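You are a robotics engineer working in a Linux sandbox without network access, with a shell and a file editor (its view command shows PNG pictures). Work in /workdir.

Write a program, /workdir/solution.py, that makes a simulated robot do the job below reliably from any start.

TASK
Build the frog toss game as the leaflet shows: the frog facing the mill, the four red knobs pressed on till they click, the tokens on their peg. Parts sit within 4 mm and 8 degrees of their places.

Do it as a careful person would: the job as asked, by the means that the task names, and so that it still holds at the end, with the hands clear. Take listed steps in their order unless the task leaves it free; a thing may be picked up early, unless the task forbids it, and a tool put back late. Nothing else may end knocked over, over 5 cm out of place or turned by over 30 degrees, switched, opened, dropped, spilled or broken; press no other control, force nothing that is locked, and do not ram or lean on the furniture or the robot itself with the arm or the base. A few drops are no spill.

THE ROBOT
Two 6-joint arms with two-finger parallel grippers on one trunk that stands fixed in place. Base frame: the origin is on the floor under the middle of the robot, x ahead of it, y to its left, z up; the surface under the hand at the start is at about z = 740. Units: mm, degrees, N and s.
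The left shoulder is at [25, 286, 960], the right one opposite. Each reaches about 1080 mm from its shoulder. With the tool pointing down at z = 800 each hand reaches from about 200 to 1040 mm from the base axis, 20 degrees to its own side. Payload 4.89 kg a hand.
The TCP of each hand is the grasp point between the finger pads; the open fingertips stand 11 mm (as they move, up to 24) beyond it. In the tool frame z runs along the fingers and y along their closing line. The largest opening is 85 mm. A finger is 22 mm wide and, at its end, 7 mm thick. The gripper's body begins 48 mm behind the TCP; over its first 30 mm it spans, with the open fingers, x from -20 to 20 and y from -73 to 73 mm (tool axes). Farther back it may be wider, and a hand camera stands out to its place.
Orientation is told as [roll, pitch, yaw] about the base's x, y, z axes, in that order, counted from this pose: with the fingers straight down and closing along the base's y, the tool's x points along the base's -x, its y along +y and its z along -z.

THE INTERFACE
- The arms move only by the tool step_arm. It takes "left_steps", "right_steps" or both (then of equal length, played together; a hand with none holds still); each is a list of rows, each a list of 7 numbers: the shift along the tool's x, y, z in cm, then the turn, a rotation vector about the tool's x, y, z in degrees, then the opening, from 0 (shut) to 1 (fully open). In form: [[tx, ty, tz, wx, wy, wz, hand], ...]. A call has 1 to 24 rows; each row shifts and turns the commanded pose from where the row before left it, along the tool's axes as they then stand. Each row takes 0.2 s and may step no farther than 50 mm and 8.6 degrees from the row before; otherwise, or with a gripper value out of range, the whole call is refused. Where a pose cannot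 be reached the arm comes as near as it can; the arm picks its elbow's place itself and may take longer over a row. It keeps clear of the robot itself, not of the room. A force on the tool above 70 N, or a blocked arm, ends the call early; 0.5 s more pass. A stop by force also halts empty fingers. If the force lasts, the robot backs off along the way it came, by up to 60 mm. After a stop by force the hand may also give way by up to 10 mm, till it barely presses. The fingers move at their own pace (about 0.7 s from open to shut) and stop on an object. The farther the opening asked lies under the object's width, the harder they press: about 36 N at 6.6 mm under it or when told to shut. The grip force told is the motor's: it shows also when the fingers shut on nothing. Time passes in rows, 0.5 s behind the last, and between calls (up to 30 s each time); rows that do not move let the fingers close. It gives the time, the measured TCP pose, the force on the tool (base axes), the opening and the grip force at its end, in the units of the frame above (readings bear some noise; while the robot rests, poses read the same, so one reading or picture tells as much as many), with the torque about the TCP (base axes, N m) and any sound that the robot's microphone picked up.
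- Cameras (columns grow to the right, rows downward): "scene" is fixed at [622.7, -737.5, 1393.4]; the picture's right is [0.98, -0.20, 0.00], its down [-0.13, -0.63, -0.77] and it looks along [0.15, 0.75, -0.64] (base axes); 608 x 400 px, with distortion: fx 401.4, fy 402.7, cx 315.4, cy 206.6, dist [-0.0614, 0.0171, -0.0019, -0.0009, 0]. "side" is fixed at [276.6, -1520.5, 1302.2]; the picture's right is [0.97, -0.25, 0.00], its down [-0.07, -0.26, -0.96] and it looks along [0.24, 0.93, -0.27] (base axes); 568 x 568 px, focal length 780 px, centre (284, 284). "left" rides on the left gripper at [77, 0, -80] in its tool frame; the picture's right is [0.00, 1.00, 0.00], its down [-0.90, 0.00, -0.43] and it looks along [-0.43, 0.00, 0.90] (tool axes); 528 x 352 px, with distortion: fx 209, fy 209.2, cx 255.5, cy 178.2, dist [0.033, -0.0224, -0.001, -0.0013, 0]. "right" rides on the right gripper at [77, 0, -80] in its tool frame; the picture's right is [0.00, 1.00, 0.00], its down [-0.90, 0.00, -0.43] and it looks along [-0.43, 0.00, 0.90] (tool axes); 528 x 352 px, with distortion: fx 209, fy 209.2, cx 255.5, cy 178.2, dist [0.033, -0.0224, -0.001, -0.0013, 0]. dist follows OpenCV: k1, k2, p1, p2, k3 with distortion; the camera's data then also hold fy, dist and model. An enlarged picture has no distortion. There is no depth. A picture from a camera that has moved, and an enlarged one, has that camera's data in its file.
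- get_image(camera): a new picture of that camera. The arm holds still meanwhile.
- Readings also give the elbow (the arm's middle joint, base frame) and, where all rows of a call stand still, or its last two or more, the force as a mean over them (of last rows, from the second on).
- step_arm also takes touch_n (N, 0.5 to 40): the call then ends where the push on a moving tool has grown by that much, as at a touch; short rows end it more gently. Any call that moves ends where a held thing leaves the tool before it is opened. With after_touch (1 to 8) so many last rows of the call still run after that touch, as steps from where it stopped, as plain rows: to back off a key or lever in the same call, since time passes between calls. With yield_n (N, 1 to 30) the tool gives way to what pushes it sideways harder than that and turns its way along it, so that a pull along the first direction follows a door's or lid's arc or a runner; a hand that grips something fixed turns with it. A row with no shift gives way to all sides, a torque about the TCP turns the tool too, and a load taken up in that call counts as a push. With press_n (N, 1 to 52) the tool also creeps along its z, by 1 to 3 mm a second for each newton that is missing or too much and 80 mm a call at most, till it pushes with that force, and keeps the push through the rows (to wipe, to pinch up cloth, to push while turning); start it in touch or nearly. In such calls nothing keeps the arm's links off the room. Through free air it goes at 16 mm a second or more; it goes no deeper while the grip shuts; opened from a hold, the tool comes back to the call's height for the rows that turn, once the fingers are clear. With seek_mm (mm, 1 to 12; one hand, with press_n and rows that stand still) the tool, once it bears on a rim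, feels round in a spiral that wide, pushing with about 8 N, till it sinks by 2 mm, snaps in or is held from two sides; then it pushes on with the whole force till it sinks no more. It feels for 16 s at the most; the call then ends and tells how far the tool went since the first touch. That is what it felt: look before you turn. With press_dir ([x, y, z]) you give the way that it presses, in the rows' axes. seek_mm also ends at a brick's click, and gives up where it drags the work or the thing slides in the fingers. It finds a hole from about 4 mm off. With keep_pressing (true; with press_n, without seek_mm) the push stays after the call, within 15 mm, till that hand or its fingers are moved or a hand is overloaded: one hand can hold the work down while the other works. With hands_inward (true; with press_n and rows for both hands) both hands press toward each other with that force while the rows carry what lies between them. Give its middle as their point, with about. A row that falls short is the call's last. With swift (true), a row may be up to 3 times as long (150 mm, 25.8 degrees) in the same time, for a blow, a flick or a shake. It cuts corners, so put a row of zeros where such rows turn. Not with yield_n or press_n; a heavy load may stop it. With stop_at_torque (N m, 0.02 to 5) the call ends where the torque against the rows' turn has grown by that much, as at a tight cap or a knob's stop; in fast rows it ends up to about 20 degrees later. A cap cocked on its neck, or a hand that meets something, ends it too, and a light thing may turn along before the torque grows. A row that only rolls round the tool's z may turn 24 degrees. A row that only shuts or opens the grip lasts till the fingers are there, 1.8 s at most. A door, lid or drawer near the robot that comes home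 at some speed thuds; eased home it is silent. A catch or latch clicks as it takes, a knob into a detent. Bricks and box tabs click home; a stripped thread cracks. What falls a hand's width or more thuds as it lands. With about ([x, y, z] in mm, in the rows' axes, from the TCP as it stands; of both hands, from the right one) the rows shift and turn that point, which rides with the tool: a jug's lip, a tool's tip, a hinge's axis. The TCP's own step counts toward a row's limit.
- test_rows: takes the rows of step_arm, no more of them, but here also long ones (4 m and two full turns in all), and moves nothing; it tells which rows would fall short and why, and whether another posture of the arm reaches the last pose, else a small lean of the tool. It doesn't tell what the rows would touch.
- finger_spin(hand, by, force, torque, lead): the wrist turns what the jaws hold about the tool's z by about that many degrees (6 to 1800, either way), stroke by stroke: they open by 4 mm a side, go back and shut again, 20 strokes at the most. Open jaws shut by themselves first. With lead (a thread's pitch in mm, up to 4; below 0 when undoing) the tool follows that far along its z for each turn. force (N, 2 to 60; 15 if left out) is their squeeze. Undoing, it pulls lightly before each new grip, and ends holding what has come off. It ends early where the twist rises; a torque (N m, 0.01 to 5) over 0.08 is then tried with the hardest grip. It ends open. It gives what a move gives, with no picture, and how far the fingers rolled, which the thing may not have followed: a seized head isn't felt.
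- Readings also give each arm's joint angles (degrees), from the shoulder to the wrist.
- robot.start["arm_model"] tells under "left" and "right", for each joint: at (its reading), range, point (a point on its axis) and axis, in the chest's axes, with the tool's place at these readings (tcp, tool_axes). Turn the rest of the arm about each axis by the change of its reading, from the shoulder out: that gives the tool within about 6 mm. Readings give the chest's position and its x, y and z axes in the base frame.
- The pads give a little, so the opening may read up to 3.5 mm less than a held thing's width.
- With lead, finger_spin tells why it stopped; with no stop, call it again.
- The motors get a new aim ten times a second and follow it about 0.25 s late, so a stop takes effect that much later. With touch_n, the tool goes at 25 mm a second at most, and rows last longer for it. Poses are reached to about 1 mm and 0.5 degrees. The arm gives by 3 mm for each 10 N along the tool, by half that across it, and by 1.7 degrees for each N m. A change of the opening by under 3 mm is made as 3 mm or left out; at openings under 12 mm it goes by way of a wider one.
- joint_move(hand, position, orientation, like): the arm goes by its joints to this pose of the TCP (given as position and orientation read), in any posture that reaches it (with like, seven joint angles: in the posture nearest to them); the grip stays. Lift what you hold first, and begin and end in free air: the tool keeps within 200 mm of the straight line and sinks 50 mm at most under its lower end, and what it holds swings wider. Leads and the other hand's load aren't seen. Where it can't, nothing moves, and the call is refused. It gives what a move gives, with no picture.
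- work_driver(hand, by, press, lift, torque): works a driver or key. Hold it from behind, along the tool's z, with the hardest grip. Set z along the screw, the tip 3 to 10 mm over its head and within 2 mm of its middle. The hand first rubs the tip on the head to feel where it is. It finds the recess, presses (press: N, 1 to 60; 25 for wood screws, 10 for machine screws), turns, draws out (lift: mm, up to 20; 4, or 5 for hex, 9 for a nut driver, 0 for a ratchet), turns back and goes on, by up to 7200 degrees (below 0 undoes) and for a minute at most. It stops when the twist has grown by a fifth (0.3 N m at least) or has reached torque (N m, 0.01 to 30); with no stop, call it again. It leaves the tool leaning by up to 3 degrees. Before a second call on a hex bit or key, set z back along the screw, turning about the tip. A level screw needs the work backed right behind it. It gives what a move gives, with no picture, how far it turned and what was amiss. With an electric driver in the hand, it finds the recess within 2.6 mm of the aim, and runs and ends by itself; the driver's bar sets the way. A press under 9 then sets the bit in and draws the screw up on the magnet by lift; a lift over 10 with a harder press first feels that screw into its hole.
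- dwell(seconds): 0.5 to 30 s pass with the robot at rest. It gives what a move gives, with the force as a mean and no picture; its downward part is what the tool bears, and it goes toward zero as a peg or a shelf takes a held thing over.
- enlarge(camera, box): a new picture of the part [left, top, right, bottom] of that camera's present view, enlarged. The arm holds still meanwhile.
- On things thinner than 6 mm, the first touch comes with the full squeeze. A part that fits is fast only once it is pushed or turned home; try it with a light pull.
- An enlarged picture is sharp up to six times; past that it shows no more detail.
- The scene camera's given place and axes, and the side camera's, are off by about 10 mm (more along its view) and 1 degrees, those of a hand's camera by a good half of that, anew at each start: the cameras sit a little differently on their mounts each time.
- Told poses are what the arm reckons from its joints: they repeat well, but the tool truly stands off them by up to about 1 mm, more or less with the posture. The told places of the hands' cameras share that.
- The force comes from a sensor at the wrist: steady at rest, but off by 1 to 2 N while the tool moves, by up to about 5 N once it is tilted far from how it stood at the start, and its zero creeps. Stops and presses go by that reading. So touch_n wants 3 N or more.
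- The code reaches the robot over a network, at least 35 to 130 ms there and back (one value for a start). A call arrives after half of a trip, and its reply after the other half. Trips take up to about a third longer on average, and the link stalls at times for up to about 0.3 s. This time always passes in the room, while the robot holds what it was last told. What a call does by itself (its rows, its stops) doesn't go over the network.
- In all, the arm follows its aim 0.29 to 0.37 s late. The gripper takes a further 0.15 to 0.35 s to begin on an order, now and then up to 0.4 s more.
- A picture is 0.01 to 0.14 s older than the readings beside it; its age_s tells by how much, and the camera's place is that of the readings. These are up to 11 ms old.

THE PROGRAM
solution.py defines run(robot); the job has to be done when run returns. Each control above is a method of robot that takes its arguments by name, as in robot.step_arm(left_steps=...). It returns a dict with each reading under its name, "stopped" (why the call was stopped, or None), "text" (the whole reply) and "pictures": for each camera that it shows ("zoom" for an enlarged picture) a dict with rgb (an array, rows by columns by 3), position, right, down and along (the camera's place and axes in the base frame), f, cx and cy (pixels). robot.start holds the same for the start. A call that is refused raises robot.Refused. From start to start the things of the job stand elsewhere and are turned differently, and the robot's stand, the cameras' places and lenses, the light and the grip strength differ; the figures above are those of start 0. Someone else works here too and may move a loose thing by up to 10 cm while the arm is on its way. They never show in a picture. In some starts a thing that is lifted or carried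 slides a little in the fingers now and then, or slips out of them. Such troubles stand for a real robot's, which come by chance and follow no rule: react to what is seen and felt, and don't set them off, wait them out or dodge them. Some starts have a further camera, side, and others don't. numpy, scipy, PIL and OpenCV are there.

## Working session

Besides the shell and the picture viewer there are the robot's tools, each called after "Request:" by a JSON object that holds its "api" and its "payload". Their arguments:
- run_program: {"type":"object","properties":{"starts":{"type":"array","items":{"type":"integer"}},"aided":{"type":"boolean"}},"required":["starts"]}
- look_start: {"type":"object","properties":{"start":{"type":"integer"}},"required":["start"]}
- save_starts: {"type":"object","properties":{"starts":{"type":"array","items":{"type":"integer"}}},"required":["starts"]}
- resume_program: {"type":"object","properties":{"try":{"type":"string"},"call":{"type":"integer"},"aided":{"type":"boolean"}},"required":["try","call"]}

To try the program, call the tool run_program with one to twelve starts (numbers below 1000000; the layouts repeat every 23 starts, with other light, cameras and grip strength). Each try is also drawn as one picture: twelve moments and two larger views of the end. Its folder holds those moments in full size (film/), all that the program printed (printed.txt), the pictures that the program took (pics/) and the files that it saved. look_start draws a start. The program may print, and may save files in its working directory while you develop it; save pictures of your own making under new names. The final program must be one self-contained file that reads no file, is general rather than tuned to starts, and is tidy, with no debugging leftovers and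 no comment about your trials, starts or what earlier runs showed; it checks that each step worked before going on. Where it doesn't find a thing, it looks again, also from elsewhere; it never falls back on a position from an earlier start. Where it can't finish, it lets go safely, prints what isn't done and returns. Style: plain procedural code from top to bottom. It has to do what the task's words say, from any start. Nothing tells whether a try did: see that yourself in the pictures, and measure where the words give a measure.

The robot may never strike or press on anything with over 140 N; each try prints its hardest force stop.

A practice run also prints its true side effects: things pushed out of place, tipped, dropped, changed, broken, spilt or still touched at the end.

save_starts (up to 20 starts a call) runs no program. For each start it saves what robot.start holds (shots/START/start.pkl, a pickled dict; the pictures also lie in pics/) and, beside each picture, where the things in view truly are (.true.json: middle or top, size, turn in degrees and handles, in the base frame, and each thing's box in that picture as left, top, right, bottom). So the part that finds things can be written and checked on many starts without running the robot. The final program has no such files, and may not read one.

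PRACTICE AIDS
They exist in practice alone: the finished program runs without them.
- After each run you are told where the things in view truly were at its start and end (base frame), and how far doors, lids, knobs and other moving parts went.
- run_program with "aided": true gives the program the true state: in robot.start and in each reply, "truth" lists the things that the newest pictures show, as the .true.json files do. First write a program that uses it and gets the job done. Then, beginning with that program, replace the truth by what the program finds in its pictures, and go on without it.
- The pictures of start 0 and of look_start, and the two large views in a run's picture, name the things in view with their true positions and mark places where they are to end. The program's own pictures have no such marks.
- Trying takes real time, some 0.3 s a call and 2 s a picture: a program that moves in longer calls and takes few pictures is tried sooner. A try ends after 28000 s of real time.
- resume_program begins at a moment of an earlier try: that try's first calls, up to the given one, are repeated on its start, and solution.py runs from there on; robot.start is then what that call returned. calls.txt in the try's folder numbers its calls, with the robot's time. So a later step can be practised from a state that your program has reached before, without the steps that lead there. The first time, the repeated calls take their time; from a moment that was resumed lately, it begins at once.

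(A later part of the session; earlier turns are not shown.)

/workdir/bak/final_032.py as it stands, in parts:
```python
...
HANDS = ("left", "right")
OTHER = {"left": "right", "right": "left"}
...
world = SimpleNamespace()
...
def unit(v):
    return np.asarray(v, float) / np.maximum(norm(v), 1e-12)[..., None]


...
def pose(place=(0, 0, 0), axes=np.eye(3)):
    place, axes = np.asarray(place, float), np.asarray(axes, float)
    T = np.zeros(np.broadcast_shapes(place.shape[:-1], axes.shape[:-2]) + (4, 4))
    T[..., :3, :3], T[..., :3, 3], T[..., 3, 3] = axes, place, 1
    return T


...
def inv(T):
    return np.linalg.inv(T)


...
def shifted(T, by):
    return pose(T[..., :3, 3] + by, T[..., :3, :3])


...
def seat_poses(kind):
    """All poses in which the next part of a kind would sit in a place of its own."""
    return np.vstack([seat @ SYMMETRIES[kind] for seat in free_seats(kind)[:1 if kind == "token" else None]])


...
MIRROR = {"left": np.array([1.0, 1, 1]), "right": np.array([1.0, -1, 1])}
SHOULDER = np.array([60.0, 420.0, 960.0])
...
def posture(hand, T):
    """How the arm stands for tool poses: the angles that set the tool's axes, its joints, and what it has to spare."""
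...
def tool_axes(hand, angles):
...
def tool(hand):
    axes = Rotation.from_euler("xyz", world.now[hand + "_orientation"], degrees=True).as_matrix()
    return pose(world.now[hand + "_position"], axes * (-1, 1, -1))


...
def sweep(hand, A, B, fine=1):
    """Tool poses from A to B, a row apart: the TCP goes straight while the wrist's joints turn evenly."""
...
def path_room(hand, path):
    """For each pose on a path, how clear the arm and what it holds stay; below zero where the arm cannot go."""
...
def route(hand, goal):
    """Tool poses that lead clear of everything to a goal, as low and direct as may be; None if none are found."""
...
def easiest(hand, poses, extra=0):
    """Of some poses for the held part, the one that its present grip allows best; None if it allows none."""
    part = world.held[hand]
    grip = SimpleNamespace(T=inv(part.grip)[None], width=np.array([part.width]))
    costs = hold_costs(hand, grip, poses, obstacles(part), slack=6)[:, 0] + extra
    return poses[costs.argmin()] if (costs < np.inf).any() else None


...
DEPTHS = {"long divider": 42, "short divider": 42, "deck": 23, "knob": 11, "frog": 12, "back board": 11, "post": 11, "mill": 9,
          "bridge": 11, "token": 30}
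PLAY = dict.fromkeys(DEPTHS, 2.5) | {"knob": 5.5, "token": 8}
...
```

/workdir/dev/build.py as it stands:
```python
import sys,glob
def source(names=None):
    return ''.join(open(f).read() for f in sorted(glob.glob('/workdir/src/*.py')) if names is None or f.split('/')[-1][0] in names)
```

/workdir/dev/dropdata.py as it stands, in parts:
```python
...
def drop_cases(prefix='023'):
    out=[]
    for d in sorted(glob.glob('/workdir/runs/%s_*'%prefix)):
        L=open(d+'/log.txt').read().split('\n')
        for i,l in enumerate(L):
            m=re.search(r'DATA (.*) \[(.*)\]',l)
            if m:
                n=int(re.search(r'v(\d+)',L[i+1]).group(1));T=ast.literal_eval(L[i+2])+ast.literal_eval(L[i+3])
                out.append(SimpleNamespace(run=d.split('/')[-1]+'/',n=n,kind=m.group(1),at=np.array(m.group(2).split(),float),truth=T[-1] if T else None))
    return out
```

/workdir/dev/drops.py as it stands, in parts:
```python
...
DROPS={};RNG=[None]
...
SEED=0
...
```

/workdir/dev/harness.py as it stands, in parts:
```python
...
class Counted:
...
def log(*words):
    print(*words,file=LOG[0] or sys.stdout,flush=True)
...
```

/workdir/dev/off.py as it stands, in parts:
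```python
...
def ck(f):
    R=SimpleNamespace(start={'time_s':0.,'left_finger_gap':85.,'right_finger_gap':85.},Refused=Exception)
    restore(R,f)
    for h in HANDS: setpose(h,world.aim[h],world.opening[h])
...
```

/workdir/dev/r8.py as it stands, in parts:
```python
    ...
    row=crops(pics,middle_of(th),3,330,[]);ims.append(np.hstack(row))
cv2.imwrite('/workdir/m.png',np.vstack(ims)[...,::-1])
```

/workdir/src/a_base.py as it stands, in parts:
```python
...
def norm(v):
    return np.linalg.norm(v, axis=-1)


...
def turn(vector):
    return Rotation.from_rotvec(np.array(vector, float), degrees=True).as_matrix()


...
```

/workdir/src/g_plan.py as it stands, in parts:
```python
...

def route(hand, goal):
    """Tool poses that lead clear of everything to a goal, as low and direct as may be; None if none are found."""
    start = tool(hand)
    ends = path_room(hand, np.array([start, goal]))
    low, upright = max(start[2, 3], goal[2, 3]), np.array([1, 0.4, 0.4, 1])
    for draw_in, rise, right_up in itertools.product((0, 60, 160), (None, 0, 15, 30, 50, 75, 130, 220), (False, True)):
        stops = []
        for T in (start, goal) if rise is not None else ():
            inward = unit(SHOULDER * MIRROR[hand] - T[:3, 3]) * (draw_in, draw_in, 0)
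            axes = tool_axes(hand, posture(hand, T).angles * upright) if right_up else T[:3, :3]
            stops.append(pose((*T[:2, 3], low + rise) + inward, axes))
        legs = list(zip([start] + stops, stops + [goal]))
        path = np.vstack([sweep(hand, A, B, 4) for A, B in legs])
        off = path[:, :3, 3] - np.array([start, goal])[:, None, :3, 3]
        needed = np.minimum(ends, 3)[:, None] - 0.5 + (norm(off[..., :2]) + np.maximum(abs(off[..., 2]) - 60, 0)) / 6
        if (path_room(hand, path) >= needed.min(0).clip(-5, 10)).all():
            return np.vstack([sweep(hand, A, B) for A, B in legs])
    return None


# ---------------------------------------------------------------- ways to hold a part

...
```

View /workdir/runs/032_start87/film.png

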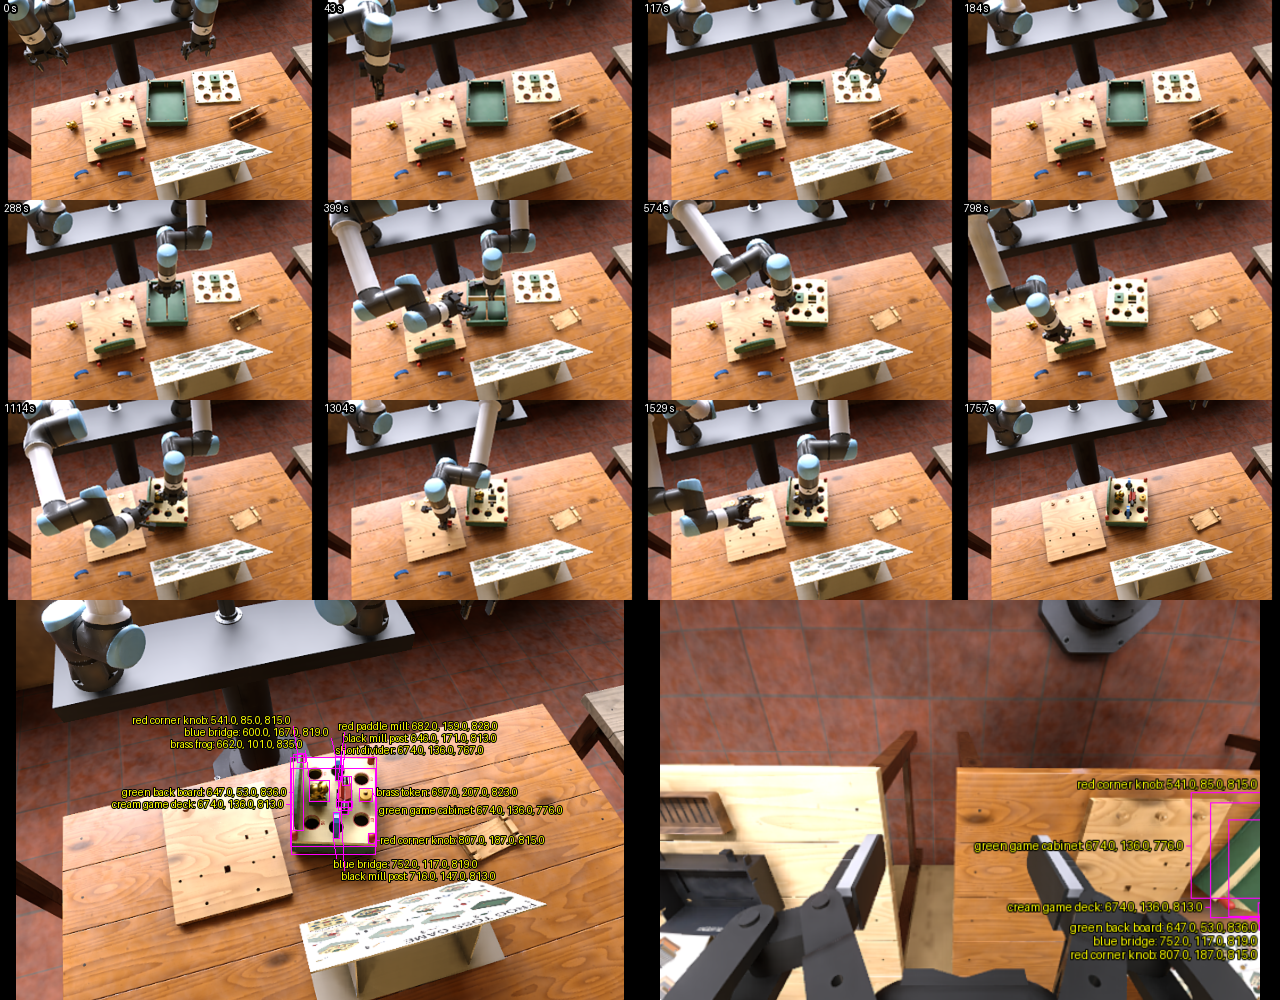

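```bash
cd /workdir; cat > dev/endsheet.py <<'E'
"""endsheet.py RUN : the last close views of the game in each try"""
import sys,glob,json,re,cv2,numpy as np
rows=[]
for d in sorted(glob.glob('/workdir/runs/%s_*'%sys.argv[1])):
    F=sorted(glob.glob(d+'/pics/*_zoom.png'),key=lambda f:int(f.split('/')[-1].split('_')[0]))[-48:]
    def score(f):
        im=cv2.imread(f).astype(float)+3;b,g,r=im.transpose(2,0,1)
        return min(((b>1.25*g)&(b>1.4*r)).sum()*3,((r>2.6*g)&(r>80)).sum(),((g>1.15*r)&(g>1.1*b)).sum())
    best=sorted(F,key=score,reverse=True)[:3]
    ims=[cv2.resize(cv2.imread(f),(480,320)) for f in best];cv2.putText(ims[0],d.split('_')[-1],(5,22),0,.7,(255,255,255),2)
    rows.append(np.hstack(ims))
cv2.imwrite('/workdir/m.png',np.vstack(rows))
E
python dev/endsheet.py 032
```

```text
(no output)
```

View /workdir/m.png

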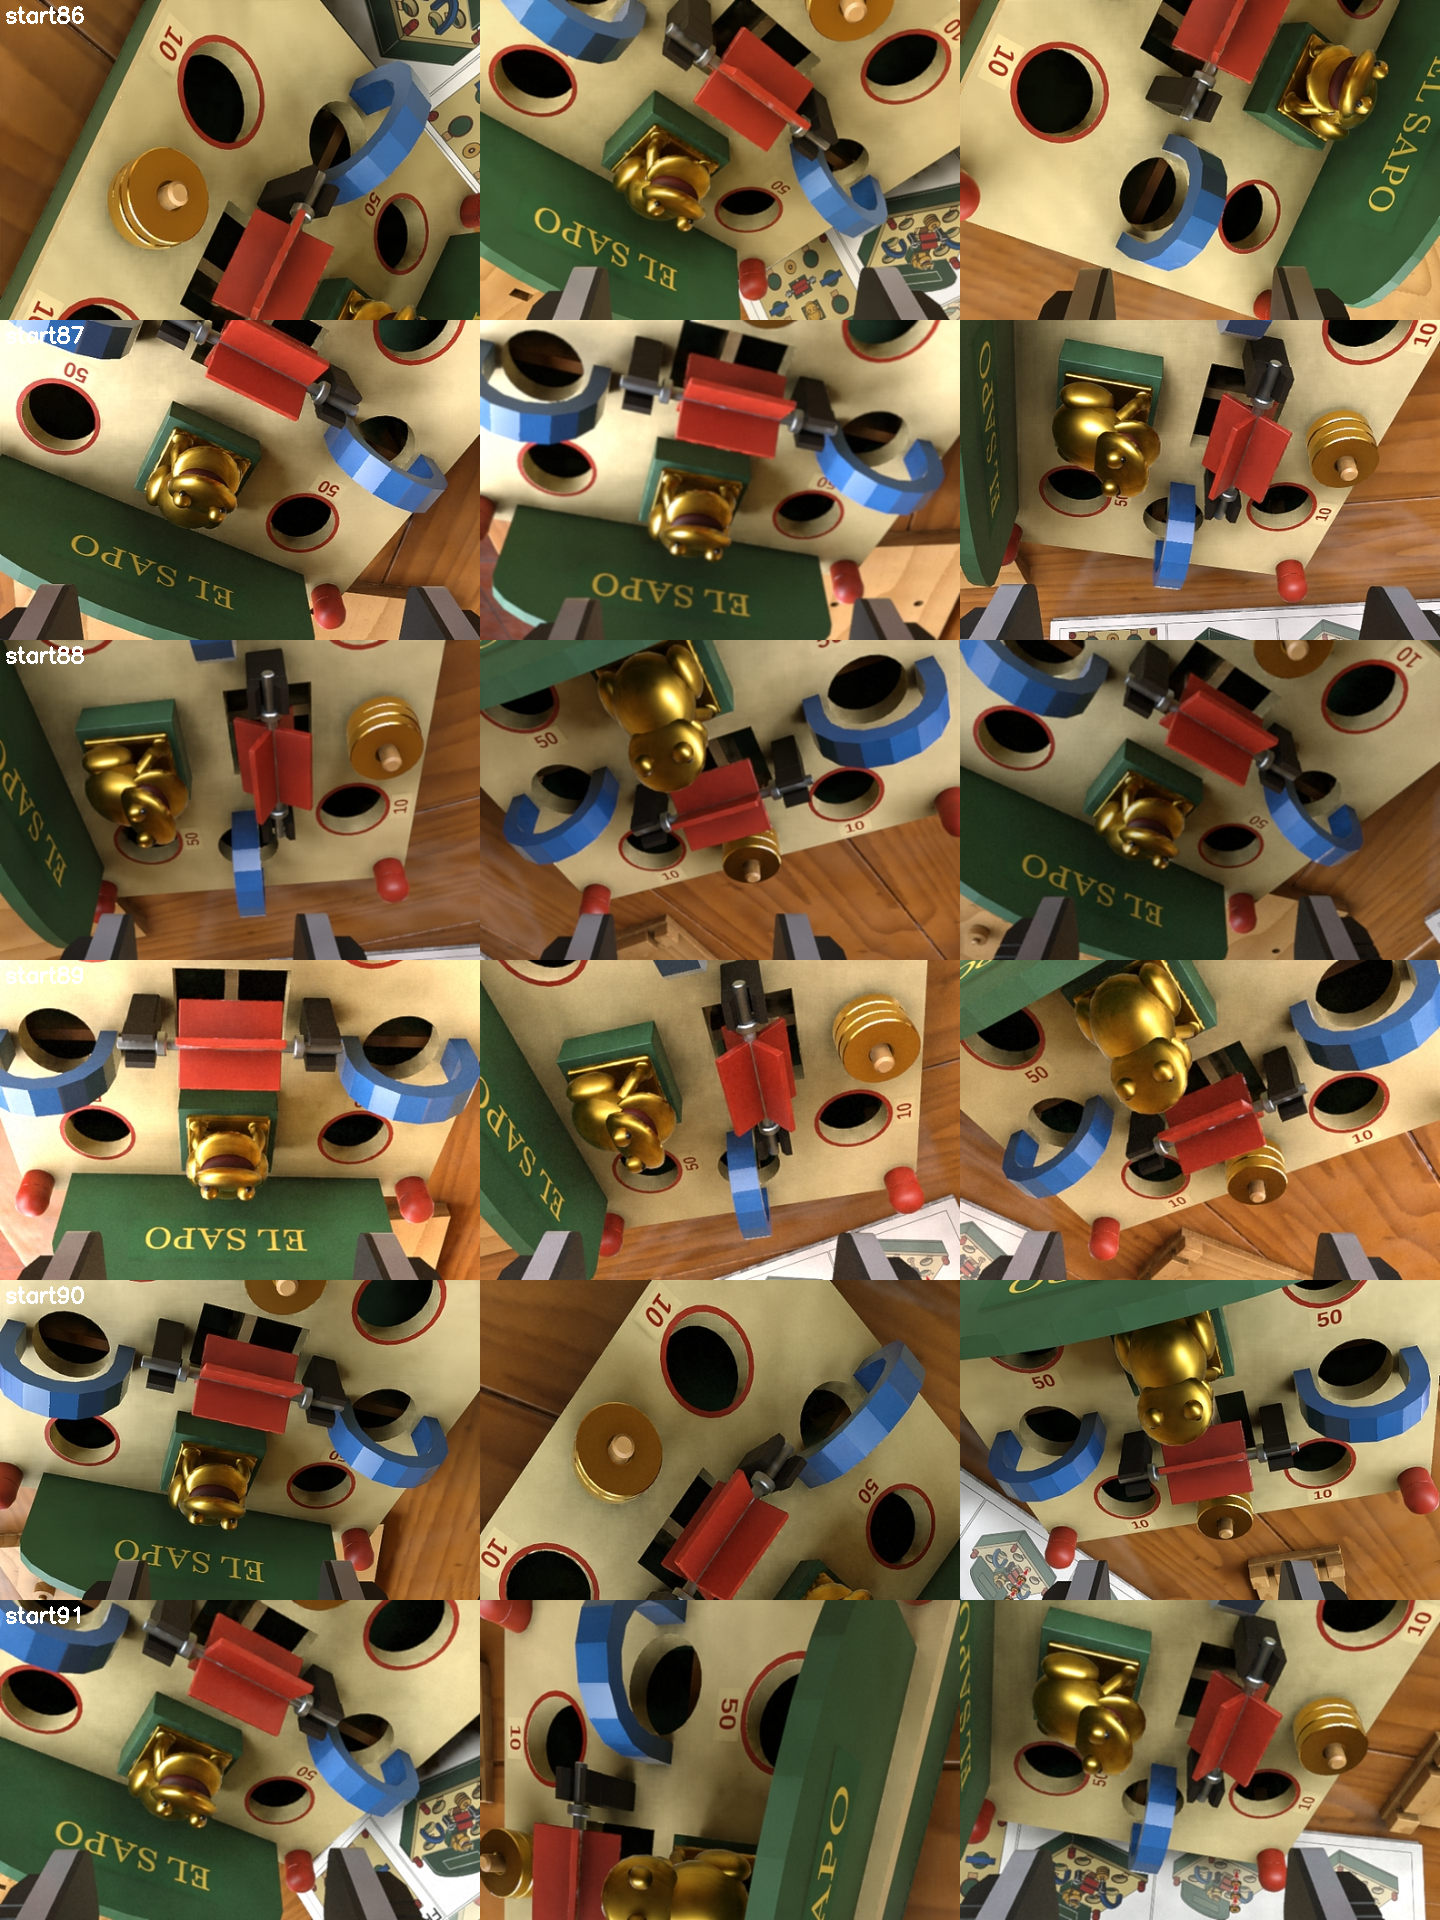

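```bash
cd /workdir
grep -n -B3 -A3 "no clear way" runs/031_start83/log.txt | grep call; export OMP_NUM_THREADS=1; cat > dev/s8.py <<'E'
exec(open('/workdir/dev/off.py').read())
ck(sys.argv[1]);hand=[h for h in HANDS if world.held[h]][0];part=world.held[hand];play=Z*(PLAY[part.kind]-1.5)
T=easiest(hand,shifted(seat_poses(part.kind),play));goal=shifted(T,Z*(DEPTHS[part.kind]+13))@inv(part.grip);start=tool(hand)
print(hand,start[:3,3],goal[:3,3],np.degrees(posture(hand,start).angles),np.degrees(posture(hand,goal).angles),posture(hand,start).spare,posture(hand,goal).spare)
print('ends',path_room(hand,np.array([start,goal])),'other',tool(OTHER[hand])[:3,3])
low=max(start[2,3],goal[2,3]);upright=np.array([1,.4,.4,1])
for draw_in,rise_,up in itertools.product((0,60,160),(0,30,75,130),(False,True)):
    stops=[pose((*T[:2,3],low+rise_)+unit(SHOULDER*MIRROR[hand]-T[:3,3])*(draw_in,draw_in,0),tool_axes(hand,posture(hand,T).angles*upright) if up else T[:3,:3]) for T in (start,goal)]
    print(draw_in,rise_,up,[path_room(hand,sweep(hand,A,B,4)).min().round(1) for A,B in zip([start]+stops,stops+[goal])])
print('route',route(hand,goal) is not None)
E
ls runs/031_start83/ck8*.pkl | tr '\n' ' '
```

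```text
285---- call 894 cpu 167 mem 470
287---- call 894 cpu 168 mem 470
289---- call 894 cpu 169 mem 470
291---- call 898 cpu 172 mem 470
runs/031_start83/ck816.pkl runs/031_start83/ck827.pkl runs/031_start83/ck838.pkl runs/031_start83/ck849.pkl runs/031_start83/ck858.pkl runs/031_start83/ck885.pkl runs/031_start83/ck894.pkl runs/031_start83/ck898.pkl 
```

```bash
cd /workdir; export OMP_NUM_THREADS=1; python dev/s8.py 031_start83/ck894.pkl 2>&1 | sed 's/np.float64//g' | head -40
```

```text
right [903.72 -43.95 846.55] [753.42 134.55 876.62] [-11.46   2.99 -16.03 -78.26] [-27.66  12.31  -8.38 -33.52] 16.24231036108722 59.61913143831571
ends [15.    4.94] other [ 429.97  559.93 1079.95]
0 0 False [(15.0), (-7.3), (4.9)]
0 0 True [(-99.0), (-99.0), (-0.5)]
0 30 False [(15.0), (-6.9), (4.9)]
0 30 True [(-99.0), (-99.0), (2.4)]
0 75 False [(-99.0), (-99.0), (4.9)]
0 75 True [(-99.0), (-99.0), (4.0)]
0 130 False [(-99.0), (-99.0), (4.9)]
0 130 True [(-99.0), (-99.0), (4.3)]
60 0 False [(15.0), (-10.1), (-5.0)]
60 0 True [(15.0), (-13.5), (-4.9)]
60 30 False [(15.0), (-7.0), (-4.1)]
60 30 True [(15.0), (-8.5), (-4.0)]
60 75 False [(15.0), (5.8), (0.2)]
60 75 True [(15.0), (2.0), (-0.3)]
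60 130 False [(15.0), (15.0), (1.5)]
60 130 True [(15.0), (15.0), (1.0)]
160 0 False [(-6.8), (-8.9), (-4.8)]
160 0 True [(-2.5), (-8.5), (-4.8)]
160 30 False [(7.4), (-3.1), (-4.3)]
160 30 True [(10.8), (-5.4), (-4.3)]
160 75 False [(15.0), (15.0), (-4.0)]
160 75 True [(15.0), (15.0), (-4.0)]
160 130 False [(15.0), (15.0), (-2.5)]
160 130 True [(15.0), (15.0), (-2.8)]
route False
```

```bash
cd /workdir; export OMP_NUM_THREADS=1; python - <<'E'
def sub(p,a,b):
    s=open(p).read();assert s.count(a)==1,(p,a,s.count(a));open(p,'w').write(s.replace(a,b))
g='src/g_plan.py'
s=open(g).read();a=s.index('def route(hand, goal):');b=s.index('# ---------------------------------------------------------------- ways to hold a part')
s=s[:a]+'''def detours(hand, start, goal):
    """Lists of poses to pass between two others: none at first, then ever higher ones, then ones drawn in toward the shoulder."""
    yield []
    draws = [(0, 0), (60, 0), (0, 60), (60, 60), (160, 0), (0, 160), (160, 160)]
    for draw_in, height, lean in itertools.product(draws, (0, 15, 30, 50, 75, 130, 220), (1, 0.4)):
        yield [pose((*T[:2, 3], max(start[2, 3], goal[2, 3]) + height) + unit(SHOULDER * MIRROR[hand] - T[:3, 3]) * (by, by, 0),
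                    tool_axes(hand, posture(hand, T).angles * (1, lean, lean, 1))) for T, by in zip((start, goal), draw_in)]


def route(hand, goal):
    """Tool poses that lead clear of everything to a goal, as low and direct as may be; None if none are found."""
    start = tool(hand)
    ends = path_room(hand, np.array([start, goal]))
    for stops in detours(hand, start, goal) if ends[1] > -5 else ():
        legs = list(zip([start] + stops, stops + [goal]))
        path = np.vstack([sweep(hand, A, B, 4) for A, B in legs])
        off = path[:, :3, 3] - np.array([start, goal])[:, None, :3, 3]
        needed = np.minimum(ends, 3)[:, None] - 0.5 + (norm(off[..., :2]) + np.maximum(abs(off[..., 2]) - 60, 0)) / 6
        if posture(hand, path).spare.min() >= -1 and (path_room(hand, path) >= needed.min(0).clip(-5, 10)).all():
            return np.vstack([sweep(hand, A, B) for A, B in legs])
    return None


'''+s[b:]
open(g,'w').write(s)
E
time python dev/s8.py 031_start83/ck894.pkl 2>&1 | tail -1; python - <<'E'
exec(open('/workdir/dev/off.py').read())
ck('031_start83/ck894.pkl')
R=np.random.default_rng(0);e=0
for h in HANDS:
  for _ in range(200):
    T=pose(R.uniform((500,-300,800),(900,300,1000)),turn(R.normal(0,25,3))@turn(Z*R.uniform(-150,150))@np.diag([-1,1,-1]))
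    e=max(e,abs(tool_axes(h,posture(h,T).angles)-T[:3,:3]).max())
print(e)
E
```

```text
route True
6.661338147750939e-16
real	0m1.359s
user	0m1.262s
sys	0m0.088s
```

```bash
cd /workdir; cat > dev/sol_drops.py <<'E'
import sys; sys.path.insert(0,'/workdir/dev')
import build as B_; exec(compile(B_.source(),'program','exec')); exec(open('/workdir/dev/harness.py').read())
exec(open('/workdir/dev/drops.py').read())
POOL=['knob','knob','frog','frog','back board','post','post','mill','bridge','bridge','token','token','long divider','short divider'];N=5
_begin,_note=begin,note;TRUE={};LAST=[]
class Watched(Counted):
    def __getattr__(s,k):
        f=Counted.__getattr__(s,k)
        def g(**a):
            r=f(**a)
            for t in r.get('truth') or []: TRUE[t['name'],tuple(np.round(np.array(t['centre'])/8))]=t,r.get('time_s',0)
            return r
        return g
def begin(robot):
    _begin(robot);world.robot=Watched(robot)
    for k in np.random.default_rng(int(abs(robot.start['pictures']['scene']['position'][0]*10))+SEED+1).permutation(POOL)[:N]: DROPS[str(k)]=DROPS.get(str(k),0)+1
    log('DROPS',DROPS)
def note(*w):
    _note(*w)
    if w[0]=='TROUBLE' and ('dropped' in str(w[1]) or 'slipped' in str(w[1])): LAST[:]=[str(w[1]).split(' was')[0].split(' has')[0][4:]]
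    if w[0]=='stock' and LAST:
        log('      TRUE',*['%s y%s t%s;'%(t['centre'],t.get('yaw'),t.get('tilt')) for t,when in TRUE.values() if LAST[0] in t['name'] and when>world.now['time_s']-30])
E
cp dev/sol_drops.py solution.py; python -c "
import runpy;g=runpy.run_path('solution.py');print('loads', 'run' in g)"
```

```text
loads True
```

Request:
{"api": "run_program", "payload": {"starts": [11,12,14,15,16,17], "aided": true}}

```text
start 11: the program ran to its end; ended at 1424 s after 658 calls; force stops 0; side effects: none; picture: runs/033_start11/film.png
truly, at the start (base frame, mm): green game cabinet middle [761.0, 211.0, 776.0], turned -90.0 degrees; long divider middle [992.0, 454.0, 767.0], turned -64.0 degrees; short divider middle [953.0, 435.0, 767.0], turned -64.0 degrees; cream game deck middle [689.0, 496.0, 763.0], turned -75.0 degrees; green back board middle [877.0, -95.0, 790.0], turned -91.0 degrees; brass frog middle [999.0, -87.0, 758.0], turned -167.0 degrees; black mill post middle [897.0, 153.0, 762.0], turned -112.0 degrees; blue bridge middle [679.0, -294.0, 768.0], turned 113.0 degrees; black mill post middle [621.0, 268.0, 762.0], turned -36.0 degrees; blue bridge middle [823.0, -287.0, 768.0], turned 55.0 degrees; red paddle mill middle [694.0, -173.0, 770.0], turned -4.0 degrees; brass token middle [617.0, -13.0, 769.0], turned -91.0 degrees; brass token middle [615.0, -88.0, 769.0], turned -91.0 degrees; brass token middle [613.0, -163.0, 769.0], turned -91.0 degrees; red corner knob middle [661.0, 38.0, 765.0], turned -146.0 degrees; red corner knob middle [857.0, 78.0, 753.0], turned 89.0 degrees
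truly, at the end (base frame, mm): green game cabinet middle [761.0, 211.0, 776.0], turned -90.0 degrees; long divider middle [882.0, 354.0, 749.0], turned -13.0 degrees; short divider middle [953.0, 435.0, 767.0], turned -63.0 degrees; cream game deck middle [689.0, 496.0, 763.0], turned -75.0 degrees; green back board middle [877.0, -95.0, 790.0], turned -91.0 degrees; brass frog middle [999.0, -87.0, 758.0], turned -167.0 degrees; black mill post middle [870.0, 440.0, 762.0], turned 0.0 degrees; blue bridge middle [679.0, -294.0, 768.0], turned 113.0 degrees; black mill post middle [621.0, 268.0, 762.0], turned -36.0 degrees; blue bridge middle [823.0, -287.0, 768.0], turned 55.0 degrees; red paddle mill middle [694.0, -173.0, 770.0], turned -4.0 degrees; brass token middle [617.0, -13.0, 769.0], turned -91.0 degrees; brass token middle [615.0, -88.0, 769.0], turned -91.0 degrees; brass token middle [613.0, -163.0, 769.0], turned -91.0 degrees; red corner knob middle [661.0, 38.0, 765.0], turned -146.0 degrees; red corner knob middle [858.0, 77.0, 749.0], turned 131.0 degrees
Setback: the long divider was dropped for a test.
Not done: long divider, short divider, deck, knob, frog, back board, post, mill, bridge, token
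calls 658 cpu 489 mem 472 1 troubles: 148 the long divider was dropped for a test

start 12: the program ran to its end; ended at 2589 s after 1808 calls; force stops 0; side effects: none; picture: runs/033_start12/film.png
truly, at the start (base frame, mm): green game cabinet middle [656.0, 267.0, 776.0], turned 178.0 degrees; long divider middle [843.0, 502.0, 767.0], turned -84.0 degrees; short divider middle [799.0, 497.0, 767.0], turned -84.0 degrees; cream game deck middle [636.0, 571.0, 763.0], turned -82.0 degrees; green back board middle [835.0, -55.0, 790.0], turned -90.0 degrees; brass frog middle [908.0, 38.0, 767.0], turned 41.0 degrees; black mill post middle [909.0, 274.0, 762.0], turned -37.0 degrees; blue bridge middle [522.0, 9.0, 768.0], turned 54.0 degrees; black mill post middle [773.0, 132.0, 762.0], turned 52.0 degrees; blue bridge middle [660.0, -271.0, 768.0], turned -69.0 degrees; red paddle mill middle [653.0, 5.0, 770.0], turned 174.0 degrees; brass token middle [573.0, 20.0, 769.0], turned -90.0 degrees; brass token middle [573.0, -55.0, 769.0], turned -90.0 degrees; brass token middle [573.0, -130.0, 769.0], turned -90.0 degrees; red corner knob middle [875.0, 219.0, 753.0], turned -66.0 degrees; red corner knob middle [877.0, 141.0, 753.0], turned -13.0 degrees
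truly, at the end (base frame, mm): green game cabinet middle [657.0, 267.0, 776.0], turned 178.0 degrees; long divider middle [657.0, 267.0, 767.0], turned 178.0 degrees; short divider middle [657.0, 268.0, 767.0], turned -92.0 degrees; cream game deck middle [657.0, 267.0, 813.0], turned 178.0 degrees; green back board middle [654.0, 179.0, 836.0], turned 178.0 degrees; brass frog middle [656.0, 229.0, 835.0], turned 177.0 degrees; black mill post middle [695.0, 289.0, 813.0], turned -2.0 degrees; blue bridge middle [738.0, 270.0, 819.0], turned -2.0 degrees; black mill post middle [621.0, 292.0, 813.0], turned 178.0 degrees; blue bridge middle [578.0, 276.0, 819.0], turned -3.0 degrees; red paddle mill middle [658.0, 291.0, 828.0], turned 178.0 degrees; brass token middle [660.0, 342.0, 809.0], turned -121.0 degrees; brass token middle [660.0, 341.0, 823.0], turned 58.0 degrees; brass token middle [660.0, 342.0, 816.0], turned 57.0 degrees; red corner knob middle [770.0, 353.0, 815.0], turned -120.0 degrees; red corner knob middle [550.0, 361.0, 815.0], turned 73.0 degrees
Setback: the knob was dropped for a test.
Setback: the frog was dropped for a test.
Setback: the post was dropped for a test.
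Setback: the bridge was dropped for a test.
Setback: the bridge has slipped out of the fingers.
Setback: the token was dropped for a test.
Setback: the frog has slipped out of the fingers.
The game is built.
calls 1808 cpu 354 mem 471 7 troubles: 289 the knob was dropped for a test; 669 the frog was dropped for a test; 1366 the post was dropped for a test; 1550 the bridge was dropped for a test; 1612 the bridge has slipped out of the fingers; 1870 the token was dropped for a test; 2372 the frog has slipped out of the fingers

start 14: the program ran to its end; ended at 2722 s after 2324 calls; force stops 0; side effects: none; picture: runs/033_start14/film.png
truly, at the start (base frame, mm): green game cabinet middle [722.0, 64.0, 776.0], turned -118.0 degrees; long divider middle [912.0, 358.0, 767.0], turned -84.0 degrees; short divider middle [869.0, 353.0, 767.0], turned -84.0 degrees; cream game deck middle [701.0, 390.0, 763.0], turned -93.0 degrees; green back board middle [865.0, -241.0, 790.0], turned -89.0 degrees; brass frog middle [1073.0, -189.0, 767.0], turned -54.0 degrees; black mill post middle [940.0, 69.0, 762.0], turned 175.0 degrees; blue bridge middle [904.0, -39.0, 768.0], turned -90.0 degrees; black mill post middle [952.0, -182.0, 762.0], turned -79.0 degrees; blue bridge middle [738.0, -472.0, 768.0], turned 68.0 degrees; red paddle mill middle [725.0, -191.0, 770.0], turned 63.0 degrees; brass token middle [602.0, -171.0, 769.0], turned -89.0 degrees; brass token middle [603.0, -246.0, 769.0], turned -89.0 degrees; brass token middle [605.0, -321.0, 769.0], turned -89.0 degrees; red corner knob middle [796.0, -457.0, 753.0], turned -74.0 degrees; red corner knob middle [849.0, -365.0, 765.0], turned 70.0 degrees
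truly, at the end (base frame, mm): green game cabinet middle [720.0, 63.0, 776.0], turned -117.0 degrees; long divider middle [720.0, 64.0, 767.0], turned 63.0 degrees; short divider middle [720.0, 64.0, 767.0], turned 153.0 degrees; cream game deck middle [721.0, 64.0, 813.0], turned -117.0 degrees; green back board middle [799.0, 23.0, 836.0], turned 63.0 degrees; brass frog middle [755.0, 46.0, 835.0], turned -117.0 degrees; black mill post middle [717.0, 108.0, 813.0], turned -116.0 degrees; blue bridge middle [752.0, 137.0, 819.0], turned -117.0 degrees; black mill post middle [683.0, 42.0, 813.0], turned -116.0 degrees; blue bridge middle [679.0, -5.0, 819.0], turned 63.0 degrees; red paddle mill middle [700.0, 74.0, 828.0], turned 63.0 degrees; brass token middle [654.0, 97.0, 816.0], turned -46.0 degrees; brass token middle [654.0, 98.0, 823.0], turned -103.0 degrees; brass token middle [654.0, 98.0, 809.0], turned 93.0 degrees; red corner knob middle [750.0, -76.0, 815.0], turned 158.0 degrees; red corner knob middle [691.0, 202.0, 815.0], turned 176.0 degrees
Setback: the knob was dropped for a test.
Setback: the back board was dropped for a test.
Setback: the back board had to be drawn out.
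Setback: the back board had to be drawn out.
Setback: the back board had to be drawn out.
Setback: the back board had to be drawn out.
Setback: the back board had to be drawn out.
Setback: the back board had to be drawn out.
Setback: the back board had to be drawn out.
Setback: the back board had to be drawn out.
Setback: the back board had to be drawn out.
Setback: the back board had to be drawn out.
Setback: the back board had to be drawn out.
Setback: the back board had to be drawn out.
Setback: the back board had to be drawn out.
Setback: the back board had to be drawn out.
Setback: the back board had to be drawn out.
Setback: the bridge could not be gripped.
Setback: the mill was dropped for a test.
Setback: the token was dropped for a test.
Setback: the token was dropped for a test.
Setback: the token had to be drawn out.
The game is built.
calls 2324 cpu 382 mem 501 22 troubles: 260 the knob was dropped for a test; 710 the back board was dropped for a test; 781 the back board had to be drawn out; 833 the back board had to be drawn out; 885 the back board had to be drawn out; 954 the back board had to be drawn out; 1003 the back board had to be drawn out; 1052 the back board had to be drawn out

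start 15: the program ran to its end; ended at 2218 s after 1862 calls; force stops 0; side effects: none; picture: runs/033_start15/film.png
truly, at the start (base frame, mm): green game cabinet middle [780.0, 157.0, 776.0], turned -82.0 degrees; long divider middle [950.0, 449.0, 767.0], turned -107.0 degrees; short divider middle [908.0, 462.0, 767.0], turned -107.0 degrees; cream game deck middle [702.0, 492.0, 763.0], turned -88.0 degrees; green back board middle [885.0, -155.0, 790.0], turned -90.0 degrees; brass frog middle [619.0, 95.0, 767.0], turned -21.0 degrees; black mill post middle [838.0, 10.0, 746.0], turned 90.0 degrees; blue bridge middle [626.0, -338.0, 768.0], turned -27.0 degrees; black mill post middle [923.0, 25.0, 762.0], turned 75.0 degrees; blue bridge middle [822.0, -365.0, 768.0], turned 112.0 degrees; red paddle mill middle [724.0, -2.0, 754.0], turned -1.0 degrees; brass token middle [623.0, -80.0, 769.0], turned -90.0 degrees; brass token middle [623.0, -155.0, 769.0], turned -90.0 degrees; brass token middle [623.0, -230.0, 769.0], turned -90.0 degrees; red corner knob middle [961.0, -133.0, 753.0], turned -91.0 degrees; red corner knob middle [610.0, 182.0, 753.0], turned -164.0 degrees
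truly, at the end (base frame, mm): green game cabinet middle [777.0, 158.0, 776.0], turned -81.0 degrees; long divider middle [778.0, 158.0, 767.0], turned -81.0 degrees; short divider middle [777.0, 158.0, 767.0], turned 9.0 degrees; cream game deck middle [777.0, 158.0, 813.0], turned -81.0 degrees; green back board middle [864.0, 173.0, 836.0], turned 99.0 degrees; brass frog middle [815.0, 165.0, 835.0], turned -81.0 degrees; black mill post middle [748.0, 191.0, 813.0], turned 99.0 degrees; blue bridge middle [784.0, 78.0, 819.0], turned -80.0 degrees; black mill post middle [760.0, 118.0, 813.0], turned 99.0 degrees; blue bridge middle [758.0, 237.0, 819.0], turned 100.0 degrees; red paddle mill middle [754.0, 155.0, 828.0], turned 99.0 degrees; brass token middle [703.0, 146.0, 809.0], turned 100.0 degrees; brass token middle [703.0, 146.0, 823.0], turned 117.0 degrees; brass token middle [703.0, 146.0, 816.0], turned -36.0 degrees; red corner knob middle [884.0, 64.0, 815.0], turned -3.0 degrees; red corner knob middle [671.0, 252.0, 815.0], turned 174.0 degrees
Setback: the deck does not sit in its place.
Setback: the frog was dropped for a test.
Setback: the frog was dropped for a test.
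Setback: the back board was dropped for a test.
Setback: the back board had to be drawn out.
Setback: the back board had to be drawn out.
Setback: the back board had to be drawn out.
Setback: the back board had to be drawn out.
Setback: the back board had to be drawn out.
Setback: the back board had to be drawn out.
Setback: the bridge was dropped for a test.
Setback: the right arm cannot get there.
Setback: the token was dropped for a test.
The game is built.
calls 1862 cpu 283 mem 472 13 troubles: 279 the deck does not sit in its place; 725 the frog was dropped for a test; 791 the frog was dropped for a test; 952 the back board was dropped for a test; 1021 the back board had to be drawn out; 1071 the back board had to be drawn out; 1139 the back board had to be drawn out; 1193 the back board had to be drawn out

start 16: the program ran to its end; ended at 3281 s after 3239 calls; force stops 0; side effects: none; picture: runs/033_start16/film.png
truly, at the start (base frame, mm): green game cabinet middle [764.0, 122.0, 776.0], turned 159.0 degrees; long divider middle [984.0, 407.0, 767.0], turned -76.0 degrees; short divider middle [941.0, 397.0, 767.0], turned -76.0 degrees; cream game deck middle [743.0, 428.0, 763.0], turned -5.0 degrees; green back board middle [935.0, -205.0, 790.0], turned -90.0 degrees; brass frog middle [863.0, -205.0, 771.0], turned -90.0 degrees; black mill post middle [943.0, 43.0, 762.0], turned 129.0 degrees; blue bridge middle [781.0, -412.0, 768.0], turned 58.0 degrees; black mill post middle [902.0, -377.0, 762.0], turned 37.0 degrees; blue bridge middle [1059.0, -183.0, 768.0], turned 132.0 degrees; red paddle mill middle [1006.0, -274.0, 754.0], turned 117.0 degrees; brass token middle [673.0, -130.0, 769.0], turned -90.0 degrees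; brass token middle [673.0, -205.0, 769.0], turned -90.0 degrees; brass token middle [673.0, -280.0, 769.0], turned -90.0 degrees; red corner knob middle [1004.0, -160.0, 753.0], turned -48.0 degrees; red corner knob middle [865.0, -139.0, 765.0], turned -168.0 degrees
truly, at the end (base frame, mm): green game cabinet middle [762.0, 124.0, 776.0], turned 160.0 degrees; long divider middle [762.0, 124.0, 767.0], turned 160.0 degrees; short divider middle [762.0, 124.0, 767.0], turned -110.0 degrees; cream game deck middle [762.0, 124.0, 813.0], turned 160.0 degrees; green back board middle [730.0, 39.0, 837.0], turned 160.0 degrees; brass frog middle [749.0, 88.0, 835.0], turned 160.0 degrees; black mill post middle [805.0, 134.0, 813.0], turned -21.0 degrees; blue bridge middle [839.0, 102.0, 819.0], turned -20.0 degrees; black mill post middle [736.0, 159.0, 813.0], turned -21.0 degrees; blue bridge middle [689.0, 158.0, 819.0], turned -20.0 degrees; red paddle mill middle [771.0, 147.0, 828.0], turned 160.0 degrees; brass token middle [739.0, 53.0, 816.0], turned -49.0 degrees; brass token middle [788.0, 195.0, 809.0], turned -65.0 degrees; brass token middle [787.0, 194.0, 816.0], turned -69.0 degrees; red corner knob middle [690.0, 247.0, 815.0], turned 121.0 degrees; red corner knob middle [896.0, 170.0, 815.0], turned -112.0 degrees
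Setback: the deck is not where it was.
Setback: the knob was dropped for a test.
Setback: the frog was dropped for a test.
Setback: the bridge was dropped for a test.
Setback: the bridge is not where it was.
Setback: the token was dropped for a test.
Setback: the token was dropped for a test.
Setback: the token lies where no hand can take it.
Setback: the token lies where no hand can take it.
Setback: the token lies where no hand can take it.
Setback: the token lies where no hand can take it.
Setback: the token lies where no hand can take it.
Setback: the token lies where no hand can take it.
Setback: the token lies where no hand can take it.
Setback: the token lies where no hand can take it.
Not done: token
calls 3239 cpu 619 mem 471 15 troubles: 224 the deck is not where it was; 356 the knob was dropped for a test; 724 the frog was dropped for a test; 1128 the bridge was dropped for a test; 1283 the bridge is not where it was; 1423 the token was dropped for a test; 1492 the token was dropped for a test; 1720 the token lies where no hand can take it

start 17: the program ran to its end; ended at 1740 s after 1501 calls; force stops 0; side effects: none; picture: runs/033_start17/film.png
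truly, at the start (base frame, mm): green game cabinet middle [740.0, 188.0, 776.0], turned -2.0 degrees; long divider middle [850.0, 550.0, 767.0], turned -79.0 degrees; short divider middle [807.0, 541.0, 767.0], turned -79.0 degrees; cream game deck middle [635.0, 525.0, 763.0], turned 3.0 degrees; green back board middle [835.0, -105.0, 790.0], turned -90.0 degrees; brass frog middle [980.0, -151.0, 767.0], turned -42.0 degrees; black mill post middle [779.0, -277.0, 748.0], turned -4.0 degrees; blue bridge middle [536.0, 82.0, 768.0], turned 68.0 degrees; black mill post middle [919.0, -72.0, 762.0], turned 68.0 degrees; blue bridge middle [609.0, 59.0, 747.0], turned 1.0 degrees; red paddle mill middle [512.0, -197.0, 754.0], turned 85.0 degrees; brass token middle [573.0, -30.0, 769.0], turned -90.0 degrees; brass token middle [573.0, -105.0, 769.0], turned -90.0 degrees; brass token middle [573.0, -180.0, 769.0], turned -90.0 degrees; red corner knob middle [513.0, 37.0, 753.0], turned 122.0 degrees; red corner knob middle [615.0, -300.0, 749.0], turned -4.0 degrees
truly, at the end (base frame, mm): green game cabinet middle [742.0, 190.0, 776.0], turned -1.0 degrees; long divider middle [742.0, 189.0, 767.0], turned -1.0 degrees; short divider middle [742.0, 189.0, 767.0], turned 89.0 degrees; cream game deck middle [742.0, 190.0, 813.0], turned 179.0 degrees; green back board middle [740.0, 102.0, 836.0], turned 179.0 degrees; brass frog middle [741.0, 152.0, 835.0], turned 179.0 degrees; black mill post middle [780.0, 213.0, 813.0], turned -1.0 degrees; blue bridge middle [822.0, 194.0, 819.0], turned -1.0 degrees; black mill post middle [705.0, 215.0, 813.0], turned -1.0 degrees; blue bridge middle [662.0, 198.0, 819.0], turned 179.0 degrees; red paddle mill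 middle [742.0, 214.0, 828.0], turned 179.0 degrees; brass token middle [744.0, 265.0, 823.0], turned -93.0 degrees; brass token middle [744.0, 266.0, 816.0], turned -120.0 degrees; brass token middle [743.0, 265.0, 809.0], turned 13.0 degrees; red corner knob middle [854.0, 277.0, 815.0], turned 147.0 degrees; red corner knob middle [634.0, 282.0, 815.0], turned -160.0 degrees
Setback: the long divider was dropped for a test.
Setback: the short divider was dropped for a test.
Setback: the post was dropped for a test.
Setback: the post was dropped for a test.
Setback: the token was dropped for a test.
The game is built.
calls 1501 cpu 266 mem 470 5 troubles: 115 the long divider was dropped for a test; 424 the short divider was dropped for a test; 1061 the post was dropped for a test; 1124 the post was dropped for a test; 1462 the token was dropped for a test
```

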